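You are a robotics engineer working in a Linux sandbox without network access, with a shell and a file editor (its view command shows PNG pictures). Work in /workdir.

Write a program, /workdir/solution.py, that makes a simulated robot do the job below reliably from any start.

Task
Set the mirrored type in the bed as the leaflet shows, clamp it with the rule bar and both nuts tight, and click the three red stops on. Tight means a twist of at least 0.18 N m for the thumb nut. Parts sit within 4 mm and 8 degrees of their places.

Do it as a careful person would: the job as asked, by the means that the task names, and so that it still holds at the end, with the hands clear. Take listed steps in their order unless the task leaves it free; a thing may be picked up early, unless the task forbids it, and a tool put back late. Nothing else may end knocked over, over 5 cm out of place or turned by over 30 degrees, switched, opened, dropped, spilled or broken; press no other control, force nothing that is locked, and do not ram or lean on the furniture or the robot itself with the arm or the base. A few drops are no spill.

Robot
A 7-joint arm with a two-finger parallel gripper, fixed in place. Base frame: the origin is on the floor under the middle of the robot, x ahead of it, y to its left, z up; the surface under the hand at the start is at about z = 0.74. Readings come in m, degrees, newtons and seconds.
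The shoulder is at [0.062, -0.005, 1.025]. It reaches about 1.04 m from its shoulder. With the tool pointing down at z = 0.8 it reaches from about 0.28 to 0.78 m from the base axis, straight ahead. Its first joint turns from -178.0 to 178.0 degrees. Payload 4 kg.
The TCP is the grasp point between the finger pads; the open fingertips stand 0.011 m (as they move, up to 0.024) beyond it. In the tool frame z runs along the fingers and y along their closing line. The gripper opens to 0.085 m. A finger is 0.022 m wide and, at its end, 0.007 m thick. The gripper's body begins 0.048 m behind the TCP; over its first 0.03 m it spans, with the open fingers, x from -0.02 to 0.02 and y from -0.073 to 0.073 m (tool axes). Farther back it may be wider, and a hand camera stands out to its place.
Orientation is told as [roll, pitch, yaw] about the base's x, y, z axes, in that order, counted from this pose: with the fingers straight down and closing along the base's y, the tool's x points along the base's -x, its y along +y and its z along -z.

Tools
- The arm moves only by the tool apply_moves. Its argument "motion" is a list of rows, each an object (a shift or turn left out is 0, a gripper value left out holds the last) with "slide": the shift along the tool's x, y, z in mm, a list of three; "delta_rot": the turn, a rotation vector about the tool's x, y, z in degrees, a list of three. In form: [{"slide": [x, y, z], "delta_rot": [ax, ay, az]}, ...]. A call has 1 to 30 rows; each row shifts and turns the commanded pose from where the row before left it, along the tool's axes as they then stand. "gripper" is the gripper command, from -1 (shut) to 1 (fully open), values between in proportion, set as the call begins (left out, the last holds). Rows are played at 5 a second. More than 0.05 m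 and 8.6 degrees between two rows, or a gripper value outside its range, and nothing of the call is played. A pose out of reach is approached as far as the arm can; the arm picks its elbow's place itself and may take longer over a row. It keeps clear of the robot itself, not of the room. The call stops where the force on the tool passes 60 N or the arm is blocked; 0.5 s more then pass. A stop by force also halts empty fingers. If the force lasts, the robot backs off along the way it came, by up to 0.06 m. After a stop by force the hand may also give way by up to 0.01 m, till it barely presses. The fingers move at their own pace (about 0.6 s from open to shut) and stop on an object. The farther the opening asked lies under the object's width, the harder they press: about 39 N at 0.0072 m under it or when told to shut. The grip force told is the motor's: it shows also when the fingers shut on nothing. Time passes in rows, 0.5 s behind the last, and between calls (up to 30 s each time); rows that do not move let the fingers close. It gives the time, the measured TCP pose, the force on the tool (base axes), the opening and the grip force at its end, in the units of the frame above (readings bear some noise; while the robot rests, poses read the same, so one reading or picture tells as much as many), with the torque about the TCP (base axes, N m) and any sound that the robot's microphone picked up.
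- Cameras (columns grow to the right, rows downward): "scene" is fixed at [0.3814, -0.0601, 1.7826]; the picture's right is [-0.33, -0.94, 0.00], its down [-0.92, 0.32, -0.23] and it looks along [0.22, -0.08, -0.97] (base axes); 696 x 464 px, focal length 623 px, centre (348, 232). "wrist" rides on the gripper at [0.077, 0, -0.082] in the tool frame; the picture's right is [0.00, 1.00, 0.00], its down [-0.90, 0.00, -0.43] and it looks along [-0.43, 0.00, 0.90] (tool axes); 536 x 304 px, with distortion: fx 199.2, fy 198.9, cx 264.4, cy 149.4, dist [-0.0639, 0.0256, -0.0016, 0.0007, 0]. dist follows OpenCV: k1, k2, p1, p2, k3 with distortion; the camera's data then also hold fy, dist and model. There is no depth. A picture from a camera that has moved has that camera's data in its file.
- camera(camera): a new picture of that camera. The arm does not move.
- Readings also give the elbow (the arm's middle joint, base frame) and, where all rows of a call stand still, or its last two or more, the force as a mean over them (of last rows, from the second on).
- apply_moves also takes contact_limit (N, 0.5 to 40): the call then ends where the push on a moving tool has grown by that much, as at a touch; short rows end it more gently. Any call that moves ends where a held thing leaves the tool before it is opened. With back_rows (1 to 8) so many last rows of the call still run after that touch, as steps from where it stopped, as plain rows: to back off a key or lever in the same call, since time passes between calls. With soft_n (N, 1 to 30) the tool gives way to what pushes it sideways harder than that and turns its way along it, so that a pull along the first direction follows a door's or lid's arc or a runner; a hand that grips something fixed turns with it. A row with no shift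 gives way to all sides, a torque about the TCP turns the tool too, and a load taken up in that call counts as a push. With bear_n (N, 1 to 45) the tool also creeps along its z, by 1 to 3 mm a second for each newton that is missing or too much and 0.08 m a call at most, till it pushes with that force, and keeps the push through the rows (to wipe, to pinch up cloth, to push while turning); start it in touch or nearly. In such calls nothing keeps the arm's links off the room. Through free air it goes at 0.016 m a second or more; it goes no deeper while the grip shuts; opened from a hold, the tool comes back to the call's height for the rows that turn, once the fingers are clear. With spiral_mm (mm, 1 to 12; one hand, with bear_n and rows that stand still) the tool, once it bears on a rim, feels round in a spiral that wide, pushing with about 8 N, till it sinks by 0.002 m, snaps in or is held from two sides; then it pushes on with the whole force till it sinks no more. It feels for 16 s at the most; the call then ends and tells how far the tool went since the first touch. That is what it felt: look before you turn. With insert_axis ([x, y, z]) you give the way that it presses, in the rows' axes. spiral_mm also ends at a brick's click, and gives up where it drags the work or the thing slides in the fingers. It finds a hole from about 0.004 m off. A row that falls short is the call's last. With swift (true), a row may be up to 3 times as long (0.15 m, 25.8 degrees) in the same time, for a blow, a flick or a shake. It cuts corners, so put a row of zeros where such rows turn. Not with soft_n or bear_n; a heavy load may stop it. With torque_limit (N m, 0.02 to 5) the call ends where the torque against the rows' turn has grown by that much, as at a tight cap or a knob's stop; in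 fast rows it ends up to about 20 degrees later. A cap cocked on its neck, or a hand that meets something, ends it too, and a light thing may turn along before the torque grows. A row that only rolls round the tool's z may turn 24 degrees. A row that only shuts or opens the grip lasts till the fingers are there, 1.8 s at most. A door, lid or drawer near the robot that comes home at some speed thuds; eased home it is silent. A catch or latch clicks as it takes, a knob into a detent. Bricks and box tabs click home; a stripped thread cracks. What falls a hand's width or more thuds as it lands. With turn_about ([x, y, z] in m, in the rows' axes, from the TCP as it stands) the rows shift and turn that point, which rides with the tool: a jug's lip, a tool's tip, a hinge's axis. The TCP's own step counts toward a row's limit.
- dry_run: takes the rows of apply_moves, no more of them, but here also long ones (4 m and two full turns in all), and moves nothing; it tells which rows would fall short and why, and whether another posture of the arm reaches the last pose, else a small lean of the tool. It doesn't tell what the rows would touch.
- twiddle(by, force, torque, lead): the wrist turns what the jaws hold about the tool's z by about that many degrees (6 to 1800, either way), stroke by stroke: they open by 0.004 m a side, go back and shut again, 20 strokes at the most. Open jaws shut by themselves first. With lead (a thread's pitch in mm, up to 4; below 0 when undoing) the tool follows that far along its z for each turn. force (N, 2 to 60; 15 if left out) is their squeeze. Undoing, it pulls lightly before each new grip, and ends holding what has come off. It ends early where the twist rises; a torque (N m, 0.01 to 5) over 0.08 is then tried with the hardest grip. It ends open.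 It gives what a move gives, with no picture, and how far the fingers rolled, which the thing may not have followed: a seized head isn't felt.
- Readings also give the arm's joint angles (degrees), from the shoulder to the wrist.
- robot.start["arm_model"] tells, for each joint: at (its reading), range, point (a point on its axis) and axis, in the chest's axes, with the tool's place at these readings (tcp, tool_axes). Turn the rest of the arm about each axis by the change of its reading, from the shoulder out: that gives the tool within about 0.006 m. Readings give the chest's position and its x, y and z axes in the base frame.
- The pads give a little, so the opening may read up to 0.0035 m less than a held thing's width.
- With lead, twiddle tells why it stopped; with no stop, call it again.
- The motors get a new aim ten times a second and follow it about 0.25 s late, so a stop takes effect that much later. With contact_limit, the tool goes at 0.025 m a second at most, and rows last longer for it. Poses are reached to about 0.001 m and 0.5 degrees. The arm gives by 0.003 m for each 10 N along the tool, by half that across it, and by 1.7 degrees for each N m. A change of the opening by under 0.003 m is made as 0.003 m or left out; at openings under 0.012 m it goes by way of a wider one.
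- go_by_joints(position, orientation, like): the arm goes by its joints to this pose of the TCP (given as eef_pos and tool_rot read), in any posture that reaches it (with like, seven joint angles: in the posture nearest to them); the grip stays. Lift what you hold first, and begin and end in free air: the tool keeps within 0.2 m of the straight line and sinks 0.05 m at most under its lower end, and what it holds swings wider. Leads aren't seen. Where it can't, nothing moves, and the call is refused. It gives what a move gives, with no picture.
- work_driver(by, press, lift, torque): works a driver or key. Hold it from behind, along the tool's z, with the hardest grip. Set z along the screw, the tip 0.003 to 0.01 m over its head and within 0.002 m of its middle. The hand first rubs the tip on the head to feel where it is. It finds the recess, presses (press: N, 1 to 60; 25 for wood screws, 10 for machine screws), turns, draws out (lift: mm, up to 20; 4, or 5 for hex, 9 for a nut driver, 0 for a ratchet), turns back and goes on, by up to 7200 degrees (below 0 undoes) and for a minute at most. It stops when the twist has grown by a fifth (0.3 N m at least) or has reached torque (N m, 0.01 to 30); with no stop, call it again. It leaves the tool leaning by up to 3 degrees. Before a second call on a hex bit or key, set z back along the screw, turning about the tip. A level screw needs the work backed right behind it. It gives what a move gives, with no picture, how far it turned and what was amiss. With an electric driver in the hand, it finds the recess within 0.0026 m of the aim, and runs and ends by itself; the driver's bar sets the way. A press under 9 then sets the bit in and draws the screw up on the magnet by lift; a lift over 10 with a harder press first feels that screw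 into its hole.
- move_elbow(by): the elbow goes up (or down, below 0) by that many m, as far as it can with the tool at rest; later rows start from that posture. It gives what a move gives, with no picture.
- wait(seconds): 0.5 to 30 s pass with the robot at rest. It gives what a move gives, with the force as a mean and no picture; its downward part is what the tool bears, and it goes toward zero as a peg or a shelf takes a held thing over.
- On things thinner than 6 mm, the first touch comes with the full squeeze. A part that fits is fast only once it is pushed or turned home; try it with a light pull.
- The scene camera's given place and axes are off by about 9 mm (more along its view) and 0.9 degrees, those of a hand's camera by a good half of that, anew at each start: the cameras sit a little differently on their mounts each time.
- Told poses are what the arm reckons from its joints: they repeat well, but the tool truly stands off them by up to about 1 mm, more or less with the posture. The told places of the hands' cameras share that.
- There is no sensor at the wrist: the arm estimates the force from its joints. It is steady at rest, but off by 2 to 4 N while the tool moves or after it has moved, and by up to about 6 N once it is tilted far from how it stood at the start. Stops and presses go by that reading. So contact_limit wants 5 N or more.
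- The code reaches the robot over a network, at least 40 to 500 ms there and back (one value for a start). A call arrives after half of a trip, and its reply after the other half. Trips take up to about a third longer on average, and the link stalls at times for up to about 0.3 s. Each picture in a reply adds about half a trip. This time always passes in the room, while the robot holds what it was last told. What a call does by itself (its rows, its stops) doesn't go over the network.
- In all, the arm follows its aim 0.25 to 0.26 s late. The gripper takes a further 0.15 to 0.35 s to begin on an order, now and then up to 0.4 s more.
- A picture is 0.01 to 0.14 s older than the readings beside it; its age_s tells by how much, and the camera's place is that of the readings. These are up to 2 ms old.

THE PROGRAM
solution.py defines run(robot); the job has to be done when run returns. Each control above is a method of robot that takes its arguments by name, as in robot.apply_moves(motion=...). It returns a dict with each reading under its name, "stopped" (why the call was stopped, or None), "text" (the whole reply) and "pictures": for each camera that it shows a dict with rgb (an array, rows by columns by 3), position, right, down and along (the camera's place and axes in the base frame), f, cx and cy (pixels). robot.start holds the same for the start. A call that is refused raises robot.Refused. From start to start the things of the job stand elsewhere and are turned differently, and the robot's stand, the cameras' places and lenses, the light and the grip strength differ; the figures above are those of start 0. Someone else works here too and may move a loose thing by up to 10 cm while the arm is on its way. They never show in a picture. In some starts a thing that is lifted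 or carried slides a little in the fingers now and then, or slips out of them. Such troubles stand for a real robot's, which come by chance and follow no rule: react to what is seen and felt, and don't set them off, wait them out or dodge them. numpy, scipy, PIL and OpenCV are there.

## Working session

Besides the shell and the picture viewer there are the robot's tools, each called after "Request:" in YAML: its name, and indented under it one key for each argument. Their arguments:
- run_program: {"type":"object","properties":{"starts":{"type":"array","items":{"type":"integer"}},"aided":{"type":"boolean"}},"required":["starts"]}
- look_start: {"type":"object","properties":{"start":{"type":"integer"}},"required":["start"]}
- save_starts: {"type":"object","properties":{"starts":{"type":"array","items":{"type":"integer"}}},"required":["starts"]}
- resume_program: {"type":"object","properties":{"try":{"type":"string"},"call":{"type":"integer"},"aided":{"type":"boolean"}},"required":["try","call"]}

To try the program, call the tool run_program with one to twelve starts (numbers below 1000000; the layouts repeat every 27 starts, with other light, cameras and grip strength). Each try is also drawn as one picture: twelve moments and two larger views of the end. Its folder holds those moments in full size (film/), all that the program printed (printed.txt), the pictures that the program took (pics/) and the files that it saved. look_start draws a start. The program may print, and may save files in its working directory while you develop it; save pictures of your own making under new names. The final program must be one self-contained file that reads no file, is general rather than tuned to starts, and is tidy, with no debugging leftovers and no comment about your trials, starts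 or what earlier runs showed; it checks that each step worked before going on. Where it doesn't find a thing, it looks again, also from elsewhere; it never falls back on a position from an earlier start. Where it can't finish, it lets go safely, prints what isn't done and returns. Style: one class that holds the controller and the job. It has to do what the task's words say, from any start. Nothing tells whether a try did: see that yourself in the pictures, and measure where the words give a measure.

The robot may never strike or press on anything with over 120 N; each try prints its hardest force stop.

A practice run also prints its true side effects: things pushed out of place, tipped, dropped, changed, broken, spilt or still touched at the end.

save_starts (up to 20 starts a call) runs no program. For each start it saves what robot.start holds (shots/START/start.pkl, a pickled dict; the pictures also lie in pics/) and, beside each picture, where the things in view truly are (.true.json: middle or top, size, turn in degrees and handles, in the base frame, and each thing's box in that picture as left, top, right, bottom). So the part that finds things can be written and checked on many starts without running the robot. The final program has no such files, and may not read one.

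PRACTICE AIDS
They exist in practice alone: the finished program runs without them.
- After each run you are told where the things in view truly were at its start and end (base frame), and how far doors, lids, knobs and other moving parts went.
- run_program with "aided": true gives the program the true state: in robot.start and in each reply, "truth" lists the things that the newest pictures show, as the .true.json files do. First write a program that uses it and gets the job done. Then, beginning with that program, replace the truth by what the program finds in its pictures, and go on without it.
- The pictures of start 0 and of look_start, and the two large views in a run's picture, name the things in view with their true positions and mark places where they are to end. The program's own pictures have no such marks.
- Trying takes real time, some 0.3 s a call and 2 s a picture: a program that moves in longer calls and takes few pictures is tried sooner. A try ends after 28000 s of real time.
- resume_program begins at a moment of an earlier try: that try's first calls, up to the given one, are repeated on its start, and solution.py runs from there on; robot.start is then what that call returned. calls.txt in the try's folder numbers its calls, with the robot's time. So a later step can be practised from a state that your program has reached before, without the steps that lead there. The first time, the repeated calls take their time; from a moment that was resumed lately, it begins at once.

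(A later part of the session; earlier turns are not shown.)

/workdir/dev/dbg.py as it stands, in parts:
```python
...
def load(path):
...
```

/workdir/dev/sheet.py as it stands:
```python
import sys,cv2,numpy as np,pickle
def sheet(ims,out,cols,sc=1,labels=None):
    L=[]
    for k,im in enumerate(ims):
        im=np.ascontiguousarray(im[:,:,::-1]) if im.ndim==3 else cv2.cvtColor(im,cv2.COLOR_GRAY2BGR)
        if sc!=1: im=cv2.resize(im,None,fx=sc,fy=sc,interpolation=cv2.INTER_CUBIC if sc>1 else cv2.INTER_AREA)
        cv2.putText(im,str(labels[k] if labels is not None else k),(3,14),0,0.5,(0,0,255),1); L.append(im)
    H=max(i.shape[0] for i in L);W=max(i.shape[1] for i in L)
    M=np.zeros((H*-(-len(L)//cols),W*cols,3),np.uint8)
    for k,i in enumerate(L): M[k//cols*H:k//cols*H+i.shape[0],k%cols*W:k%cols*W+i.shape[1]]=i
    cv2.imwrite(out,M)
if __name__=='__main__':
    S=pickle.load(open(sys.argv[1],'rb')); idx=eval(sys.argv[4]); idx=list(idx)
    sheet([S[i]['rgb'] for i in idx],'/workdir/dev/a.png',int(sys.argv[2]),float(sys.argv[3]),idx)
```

```bash
cd /workdir/runs; for d in 022_*; do echo == $d; sed -n '/DONE second nut/,/DONE tight/p' $d/dbg.txt | grep '^twiddle' | sed 's/the twist at the wrist rose to the torque asked for/ROSE/; s/\[.*\]//' | cut -c9-100 | tr '\n' '|'; echo; done
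```

```text
== 022_start132
480 0.2  332.0 ROSE None|480 0.2  201.0 ROSE None|300 0.36  1.0 ROSE None|300 0.36  200.0 ROSE None|300 0.36  1.0 ROSE None|300 0.36  22.0 ROSE None|
== 022_start133
480 0.2  356.0 ROSE None|480 0.2  175.0 ROSE None|300 0.36  1.0 ROSE None|300 0.36  50.0 ROSE None|300 0.36  1.0 ROSE None|300 0.36  11.0 ROSE None|
== 022_start134
480 0.2  336.0 ROSE None|480 0.2  152.0 ROSE None|300 0.36  117.0 ROSE None|300 0.36  51.0 ROSE None|300 0.36  48.0 ROSE None|300 0.36  17.0 ROSE None|
== 022_start138
480 0.2  346.0 ROSE None|480 0.2  187.0 ROSE None|300 0.36  1.0 ROSE None|300 0.36  18.0 ROSE None|300 0.36  1.0 ROSE None|300 0.36  22.0 ROSE None|
== 022_start141
480 0.2  344.0 ROSE None|480 0.2  178.0 ROSE None|300 0.36  274.0 ROSE None|300 0.36  61.0 ROSE None|300 0.36  39.0 ROSE None|300 0.36  17.0 ROSE None|
== 022_start144
480 0.2  350.0 ROSE None|480 0.2  187.0 ROSE None|300 0.36  300.0 None None|300 0.28  11.0 ROSE None|300 0.36  51.0 ROSE None|300 0.36  300.0 None None|300 0.28  300.0 None None|300 0.28  2.0 ROSE None|300 0.36  2.0 ROSE None|
== 022_start147
480 0.2  349.0 ROSE None|480 0.2  201.0 ROSE None|300 0.36  300.0 None None|300 0.28  79.0 ROSE None|300 0.36  236.0 it turns too hard, or the strokes slip, at about 0.33 N m None|300 0.36  228.0 ROSE None|300 0.36  237.0 ROSE None|
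== 022_start149
480 0.2  328.0 ROSE None|480 0.2  152.0 ROSE None|300 0.36  300.0 None None|300 0.28  12.0 ROSE None|300 0.36  72.0 ROSE None|300 0.36  300.0 None None|300 0.28  12.0 ROSE None|300 0.36  11.0 ROSE None|
== 022_start152
480 0.2  375.0 ROSE None|480 0.2  216.0 ROSE None|300 0.36  11.0 ROSE None|300 0.36  230.0 ROSE None|300 0.36  11.0 ROSE None|300 0.36  231.0 ROSE None|
== 022_start169
480 0.2  358.0 ROSE None|480 0.2  203.0 ROSE None|300 0.36  249.0 ROSE None|300 0.36  300.0 None None|300 0.28  300.0 None None|300 0.36  300.0 None None|300 0.28  300.0 None None|300 0.28  300.0 None None|300 0.36  300.0 None None|300 0.28  263.0 ROSE None|480 0.2  2.0 ROSE None|480 0.2  0.0 ROSE None|300 0.36  300.0 None None|300 0.28  300.0 None None|300 0.36  300.0 None None|300 0.28  253.0 None None|300 0.36  300.0 None None|300 0.28  300.0 None None|300 0.28  300.0 None None|300 0.36  300.0 None None|300 0.28  77.0 ROSE None|
== 022_start184
480 0.2  379.0 ROSE None|480 0.2  140.0 ROSE None|300 0.36  23.0 ROSE None|300 0.36  52.0 ROSE None|300 0.36  73.0 ROSE None|300 0.36  42.0 ROSE None|
== 022_start185
480 0.2  343.0 ROSE None|480 0.2  133.0 ROSE None|300 0.36  45.0 ROSE None|300 0.36  47.0 ROSE None|300 0.36  198.0 ROSE None|300 0.36  26.0 ROSE None|
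```

```bash
cd /workdir/dev; cat res.py; cat build.py; cat dbg.py; cat viz.py | head -60; sed -n 478,545p ../runs/022_start169/calls.txt
```

```text
# usage: res.py run 'DONE name' -> writes solution.py to resume there, prints the call number
import sys,pickle
from viz import *
run,tag=sys.argv[1],sys.argv[2]
L=load('/workdir/runs/'+run)
a,k=[(a,k) for a,k in L if 'state' in k and ' '.join(map(str,a)).startswith(tag)][-1]
pickle.dump(k['state'],open('/workdir/dev/resume.pkl','wb'))
T=[x for x in a if isinstance(x,float)][-1]
calls=[l.split() for l in open(f'/workdir/runs/{run}/calls.txt')]
print([c for c in calls if abs(float(c[1])-T)<0.06])
open('/workdir/solution.py','w').write(f"import sys; sys.path.insert(0,'/workdir/dev')\nfrom harness import *\ndef run(robot):\n    t=resume(robot,0,'/workdir/dev/resume.pkl'); t.untouched=False; t.survey=lambda:None; t.work()\n")
import glob,ast,sys
s=''.join(open(f).read() for f in sorted(glob.glob('/workdir/dev/src/*.py'))).rstrip()+'\n'
open('/workdir/dev/job.py','w').write(s.replace('X, Y, Z = np.eye(3)','from dbg import DBG, state\nX, Y, Z = np.eye(3)',1))
drop=set()
for n in ast.walk(ast.parse(s)):
    if isinstance(n,ast.Expr) and isinstance(n.value,ast.Call) and getattr(n.value.func,'id','')=='DBG':
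        drop|=set(range(n.lineno-1,n.end_lineno))
lines=[l for i,l in enumerate(s.split('\n')) if i not in drop and 'fit.hue =' not in l]
f='\n'.join(lines); ast.parse(f); assert 'DBG' not in f
open('/workdir/dev/final.py','w').write(f)
for i,l in enumerate(lines):
    if len(l)>120: print('long',i+1,len(l),l.strip()[:150])
if 'final' in sys.argv: open('/workdir/solution.py','w').write(f)
if 'dev' in sys.argv: open('/workdir/solution.py','w').write("import sys; sys.path.insert(0,'/workdir/dev')\nfrom job import *\n")
import pickle,numpy as np,time,copy,sys
np.set_printoptions(suppress=True,linewidth=200,precision=2)
SAVE=True; QUIET=True
def pack(v):
    v=copy.copy(v); v.rgb=v.rgb.astype(np.uint8); return v
def unpack(v):
    v=copy.copy(v); v.rgb=v.rgb.astype(np.float32); return v
def names():
    j=sys.modules['job']; N={id(f):n for n,f in j.BLOCKS.items()}; N.update({id(j.BAR):'bar',id(j.NUT):'nut',id(j.STOP):'stop',id(j.BED):'bed'}); return N
def desc(f):
    j=sys.modules['job']
    return '%s %s y%.0f t%.0f p%.1f s%.2f m%.2f n%d%s'%(names()[id(f.form)],j.middle_of(f.form,f.pose).round(1),j.bearing(f.pose[:3,0]),j.lean(f.pose[:3,2]),f.proof,f.share,f.mark_share,f.count,' h%s'%f.hue if hasattr(f,'hue') else '')
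def DBG(*a,**k):
    ex=[]
    if 'fit' in k: f=k.pop('fit'); ex.append(desc(f)); k['form']=names()[id(f.form)]; k['pose']=f.pose
    if 'fits' in k: ex.append(' | '.join(desc(f) for f in k.pop('fits')))
    if a:
        if QUIET:
            with open('dbg.txt','a') as f: print(*a,*ex,file=f)
        else: print(*a,*ex,flush=True)
    if k and SAVE:
        if 'views' in k: k['views']=[pack(v) for v in k['views']]
        with open('log.pkl','ab') as f: pickle.dump((a,k),f)
def load(path):
    out=[]
    with open(path+'/log.pkl','rb') as f:
        while True:
            try: a,k=pickle.load(f)
            except EOFError: break
            if 'views' in k: k['views']=[unpack(v) for v in k['views']]
            out.append((a,k))
    return out
def state(t):
    return dict(mount=t.mount,bed=t.bed.pose,board=t.board.pose,leaflet=t.leaflet.pose,table=t.table,parts=[(p.pose,p.seat,p.way_known) for p in t.parts],held=[i for i,p in enumerate(t.parts) if p is t.held],grip=t.grip)
def restore(t,k):
    t.mount=k['mount']; t.bed.pose=k['bed']; t.board.pose=k['board']; t.leaflet.pose=k['leaflet']; t.table=k['bed'][2,3]-21
    for p,a in zip(t.parts,k.get('parts',[])): p.pose,p.seat,p.way_known=a if len(a)==3 else (a[0],None,False)
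    if k.get('held'): t.held=t.parts[k['held'][0]]; t.grip=k['grip']
import sys; sys.path.insert(0,'/workdir/dev')
from job import *
from dbg import *
from sheet import sheet
import pickle
class Fake:
    start=pickle.load(open('/workdir/shots/0/start.pkl','rb'))
    class Refused(Exception): pass
def offline(k=None):
    t=Typesetter(Fake)
    if k:
        restore(t,k)
    return t
def draw(t,v,items,sc=1,crop=None,half=60):
    im=np.clip(v.rgb,0,255).astype(np.uint8); o=np.zeros(2)
    if crop is not None:
        c=t.in_sight(v,np.array([crop],float))[0][0]; o=np.round(c-half)
        im=cv2.warpAffine(im,np.float32([[1,0,-o[0]],[0,1,-o[1]]]),(2*half,2*half))
    im=cv2.resize(im,None,fx=sc,fy=sc,interpolation=cv2.INTER_CUBIC)
    for form,pose in items:
        cam=v.tool@t.mount
        e=form.edges[showing(form,(inverse(pose)@cam)[:3,3])]
        at,seen=t.in_sight(v,carried(pose,e[:,AT]))
        for p,m in zip((at[seen]-o+.5)*sc-.5,e[seen,MARK]):
            cv2.circle(im,(int(p[0]*16),int(p[1]*16)),8 if sc<3 else 16,(0,255,255) if m else (0,255,0),-1,cv2.LINE_AA,4)
    return im
import dbg; dbg.SAVE=False; dbg.QUIET=False
FORM={**BLOCKS,'bar':BAR,'nut':NUT,'stop':STOP,'bed':BED}
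478 1232.8 s dry_run
479 1239.4 s apply_moves
480 1240.5 s apply_moves
481 1240.6 s camera
482 1243.1 s apply_moves
483 1265.7 s twiddle
484 1266.7 s apply_moves
485 1312.8 s twiddle
486 1314.4 s apply_moves
487 1315.2 s apply_moves
488 1315.3 s dry_run
489 1318.2 s apply_moves
490 1318.3 s camera
491 1320.8 s apply_moves
492 1332.8 s twiddle
493 1334.5 s apply_moves
494 1335.8 s apply_moves
495 1335.9 s dry_run
496 1338.6 s apply_moves
497 1338.7 s camera
498 1341.2 s apply_moves
499 1352.4 s twiddle
500 1354.0 s apply_moves
501 1355.4 s apply_moves
502 1355.5 s dry_run
503 1358.1 s apply_moves
504 1358.2 s camera
505 1360.8 s apply_moves
506 1393.9 s twiddle
507 1395.0 s apply_moves
508 1445.4 s twiddle
509 1447.1 s apply_moves
510 1447.9 s apply_moves
511 1448.0 s dry_run
512 1451.7 s apply_moves
513 1452.8 s move_elbow
514 1453.0 s camera
515 1455.5 s apply_moves
516 1480.1 s twiddle
517 1481.2 s apply_moves
518 1542.6 s twiddle
519 1544.4 s apply_moves
520 1545.4 s apply_moves
521 1545.5 s dry_run
522 1552.2 s apply_moves
523 1554.0 s apply_moves
524 1556.1 s move_elbow
525 1557.1 s apply_moves
526 1557.2 s camera
527 1559.8 s apply_moves
528 1590.6 s twiddle
529 1591.7 s apply_moves
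530 1630.7 s twiddle
531 1631.8 s apply_moves
532 1672.8 s twiddle
533 1674.5 s apply_moves
534 1675.8 s apply_moves
535 1676.0 s dry_run
536 1682.4 s apply_moves
537 1682.5 s camera
538 1685.0 s apply_moves
539 1708.7 s twiddle
540 1709.7 s apply_moves
541 1743.2 s twiddle
542 1744.8 s apply_moves
543 1745.0 s dry_run
544 1747.6 s apply_moves
545 1747.7 s camera
```

```bash
cd /workdir/dev; grep -n "WALLS" -A6 src/a_shapes.py | head -40; grep -n "walls" src/*.py; cat > w1.py <<'E'
import sys
from viz import *
run=sys.argv[1]
L=load(run)
A=[k['arm'] for a,k in L if 'arm' in k]
import numpy as np
T=np.array([a[2] for a in A]); t=np.array([a[0] for a in A]); E=np.array([a[3] for a in A])*1000; J=np.array([a[1] for a in A])
W=T[:,:3,3]-309.5*T[:,:3,2]
print('tcp range',T[:,:3,3].min(0),T[:,:3,3].max(0))
print('wrist range',W.min(0),W.max(0))
print('elbow range',E.min(0),E.max(0))
for name,P in (('tcp',T[:,:3,3]),('wrist',W),('elbow',E)):
  for ax in (0,1):
    for f in (np.argmin,np.argmax):
        i=f(P[:,ax]); print(name,ax,f.__name__,t[i],P[i].round(),J[i].round(), A[i][4], A[i][5])
E
python w1.py 022_start133; python w1.py 022_start184
```

```text
229:WALLS = shape("walls", [np.empty((0, 15))], [box(4000, 1000, -800, 2000, y=-1115), box(1000, 4000, -800, 2000, 920)])
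230-LEAFLET = shape("leaflet", [rim(oblong(297, 420) + (148.5, 0), 0, EITHER, 10, sign=-1)], [box(303, 426, -8, 3, 148.5)])
231-LEAFLET_FOOT = shape("leaflet", [LEAFLET.edges[LEAFLET.edges[:, 0] < 60]], [box(60, 420, -8, 0, 30)])
232-LEAFLET_LEAN = 60
233-BAR = shape(
234-    "bar",
235-    [rim(oblong(214, 38, 8), BAR_THICKNESS, EITHER, 4), rim(oblong(214, 38, 8), 0, BOTH, 8),
src/a_shapes.py:129:    walls = np.cross(sides / np.linalg.norm(sides, axis=1)[:, None], Z)
src/a_shapes.py:131:    return np.array([[*corner, z, *Z, *walls[k - 1], *walls[k], rule, 0, mark]
src/a_shapes.py:228:# The board lies in the middle of the table, and walls stand at the table's right and far edges.
src/a_shapes.py:229:WALLS = shape("walls", [np.empty((0, 15))], [box(4000, 1000, -800, 2000, y=-1115), box(1000, 4000, -800, 2000, 920)])
src/c_arm.py:14:        self.walls = Record(form=WALLS, pose=shift(590, 230, self.table))  # Taken as near, till the board is found.
src/c_arm.py:108:        return [thing for thing in (self.bed, self.board, self.leaflet, self.walls, *self.parts)
src/c_arm.py:133:        """Whether a way keeps off the leaflet and the walls, or at least comes no nearer than it begins."""
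src/c_arm.py:134:        things = [thing for thing in (self.leaflet, self.walls) if thing.pose is not None]
src/e_find.py:11:                self.walls.pose = shift(*self.board.pose[:3, 3])Traceback (most recent call last):
  File "/workdir/dev/w1.py", line 4, in <module>
    L=load(run)
  File "/workdir/dev/dbg.py", line 26, in load
    with open(path+'/log.pkl','rb') as f:
         ~~~~^^^^^^^^^^^^^^^^^^^^^^
FileNotFoundError: [Errno 2] No such file or directory: '022_start133/log.pkl'
Traceback (most recent call last):
  File "/workdir/dev/w1.py", line 4, in <module>
    L=load(run)
  File "/workdir/dev/dbg.py", line 26, in load
    with open(path+'/log.pkl','rb') as f:
         ~~~~^^^^^^^^^^^^^^^^^^^^^^
FileNotFoundError: [Errno 2] No such file or directory: '022_start184/log.pkl'
```

```bash
cd /workdir/dev; python w1.py ../runs/022_start133; python w1.py ../runs/022_start184; cat ../runs/022_start133/printed.txt; ls ../runs/022_start133; cat harness.py
```

```text
tcp range [ 370.8 -224.3  766.6] [ 763.3  614.8 1061.1]
wrist range [ 237.33 -227.86  910.63] [ 757.38  630.75 1370.6 ]
elbow range [  52.9 -388.  1089.1] [ 463.   391.9 1433.9]
tcp 0 argmin 465.4 [371. 543. 803.] [  84.   64.   24.   55.    9.   71. -104.] [1.8 0.3 0.7] None
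tcp 0 argmax 377.8 [763. 151. 819.] [  6.  75. -39.  23.  38.  86. 148.] [ 1.8 -1.1  2.4] None
tcp 1 argmin 94.8 [ 569. -224.  863.] [-26.  43.  -6.  79.   7.  58. 108.] [2.6 0.5 2.6] None
tcp 1 argmax 76.7 [556. 615. 853.] [47. 69. -7. 27. -1. 69. 27.] [ 0.9 -1.7  1.5] None
wrist 0 argmin 465.4 [ 237.  631. 1068.] [  84.   64.   24.   55.    9.   71. -104.] [1.8 0.3 0.7] None
wrist 0 argmax 385.0 [ 757.  153. 1082.] [ 10.  75. -15.  26.  15.  79. 153.] [ 0.9 -1.2  1.2] None
wrist 1 argmin 49.0 [ 609. -228. 1171.] [ -5.  51.  38.  69. -33.  71. -47.] [0.3 0.2 0.3] None
wrist 1 argmax 465.4 [ 237.  631. 1068.] [  84.   64.   24.   55.    9.   71. -104.] [1.8 0.3 0.7] None
elbow 0 argmin 456.4 [  53.  392. 1178.] [ 92.  68.  51.  61. -18.  66. -88.] [ 1.6 -0.3  1.1] None
elbow 0 argmax 377.8 [ 463.   38. 1140.] [  6.  75. -39.  23.  38.  86. 148.] [ 1.8 -1.1  2.4] None
elbow 1 argmin 1450.6 [ 123. -388. 1177.] [-80.  70. -60. 133.  12.  -7.  82.] [-0.6 -2.3  3.5] stopped in row 19: the arm was blocked (upper arm on something outside); the commanded pose is now the measured one
elbow 1 argmax 456.4 [  53.  392. 1178.] [ 92.  68.  51.  61. -18.  66. -88.] [ 1.6 -0.3  1.1] None
tcp range [ 355.9 -217.6  762.6] [ 780.7  627.9 1036.9]
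wrist range [ 106.34 -294.73  910.28] [ 717.59  631.05 1346.1 ]
elbow range [-109.  -386.1 1072.9] [ 461.1  415.  1416.9]
tcp 0 argmin 824.9 [356. 430. 790.] [ 79.  58.  11. 138. -25. -68. -17.] [-0.3 -1.2  0.5] None
tcp 0 argmax 515.7 [781. 435. 772.] [ 23.  76. -11.  32.  -9.  47.  38.] [1.2 0.3 2.5] None
tcp 1 argmin 120.5 [ 577. -218.  862.] [-22.  43.   0.  78.   2.  58. 111.] [-0.4 -0.2  1.5] None
tcp 1 argmax 95.2 [552. 628. 854.] [ 52.  68.   7.  27. -10.  67.  12.] [0.1 0.1 1.9] None
wrist 0 argmin 434.3 [106. 311. 937.] [ 89.  58.  10. 130. -64. -56. -12.] [ 1.5 -0.6  1.2] None
wrist 0 argmax 1715.0 [ 718.  -43. 1134.] [ -4.  60.   0.  50.  -5.  82. -22.] [0.  0.9 0.1] None
wrist 1 argmin 1845.4 [ 650. -295.  949.] [-43.  84. -51.  50.   7.  98. 124.] [0.7 1.7 2. ] None
wrist 1 argmax 155.3 [ 341.  631. 1071.] [68. 69.  8. 40. 27. 71. 84.] [-0.2 -0.3  1.4] None
elbow 0 argmin 431.7 [-109.  361. 1160.] [116.  71.  48. 131. -42. -25. -45.] [ 1.  -0.2  1.6] None
elbow 0 argmax 576.6 [ 461.   58. 1138.] [  9.  75. -35.  46. -10.  82. 114.] [-2.1  0.9  1.8] None
elbow 1 argmin 1631.1 [  51. -386. 1192.] [-90.  67. -61. 138.  -8. -18.  91.] [ 1.8 -1.7  1.2] stopped in row 18: the arm was blocked (upper arm on something outside); the commanded pose is now the measured one
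elbow 1 argmax 212.6 [ 109.  415. 1073.] [ 85.  82.  88.  57. -68.  65.   7.] [-1.   0.3  1.4] None
The type is set and clamped, and the stops are on.
calls.txt
dbg.txt
film
film.png
log.pkl
pics
printed.txt
solution.py
import sys; sys.path.insert(0,'/workdir/dev')
from job import *
from dbg import *
import pickle
class Proxy:
    def __init__(s,robot,start):
        s._r=robot; s.start=dict(pickle.load(open(f'/workdir/shots/{start}/start.pkl','rb'))); s.start.update({k:v for k,v in robot.start.items() if k!='chest position'})
    def __getattr__(s,n): return getattr(s._r,n)
def resume(robot,start,path):
    t=Typesetter(Proxy(robot,start)); restore(t,pickle.load(open(path,'rb'))); return t
def keep(t,name): pickle.dump(state(t),open('/workdir/dev/'+name,'wb')); print('kept',name,t.reply['time_s'])
def where(t,tag=''):
    P=inverse(t.bed.pose)@t.tool@t.grip
    print(tag,step_of(P),'F',t.bed.pose[:3,:3].T@t.force,'T',t.reply['wrist_torque'],'w%.1f'%t.opening,(t.reply['stopped'] or '')[:60],t.reply['time_s'],flush=True)
def tail(t): print('   >>',' / '.join(l for l in t.reply['text'].split('\n') if l.split(':')[0] not in ('time_s','eef_pos','tool_rot','ft_force','wrist_torque','grip_width','grip_force','joint angles','elbow','chest position','chest axes',"joints allow a turn about the tool's z of")))
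def take(t,p,seat):
    for _ in range(3):
        pl=t.plan(p,t.bed.pose@seat@p.form.spins,np.zeros(len(p.form.spins)),True)
        if t.pick(p,pl): return pl
        if p.pose is None:
            v=t.look_at(p.last_seen,260,90)+t.look_at(p.last_seen,260,200)+t.look_at(p.last_seen,260,270); t.take_stock(v,p.last_seen,(130,130))
```

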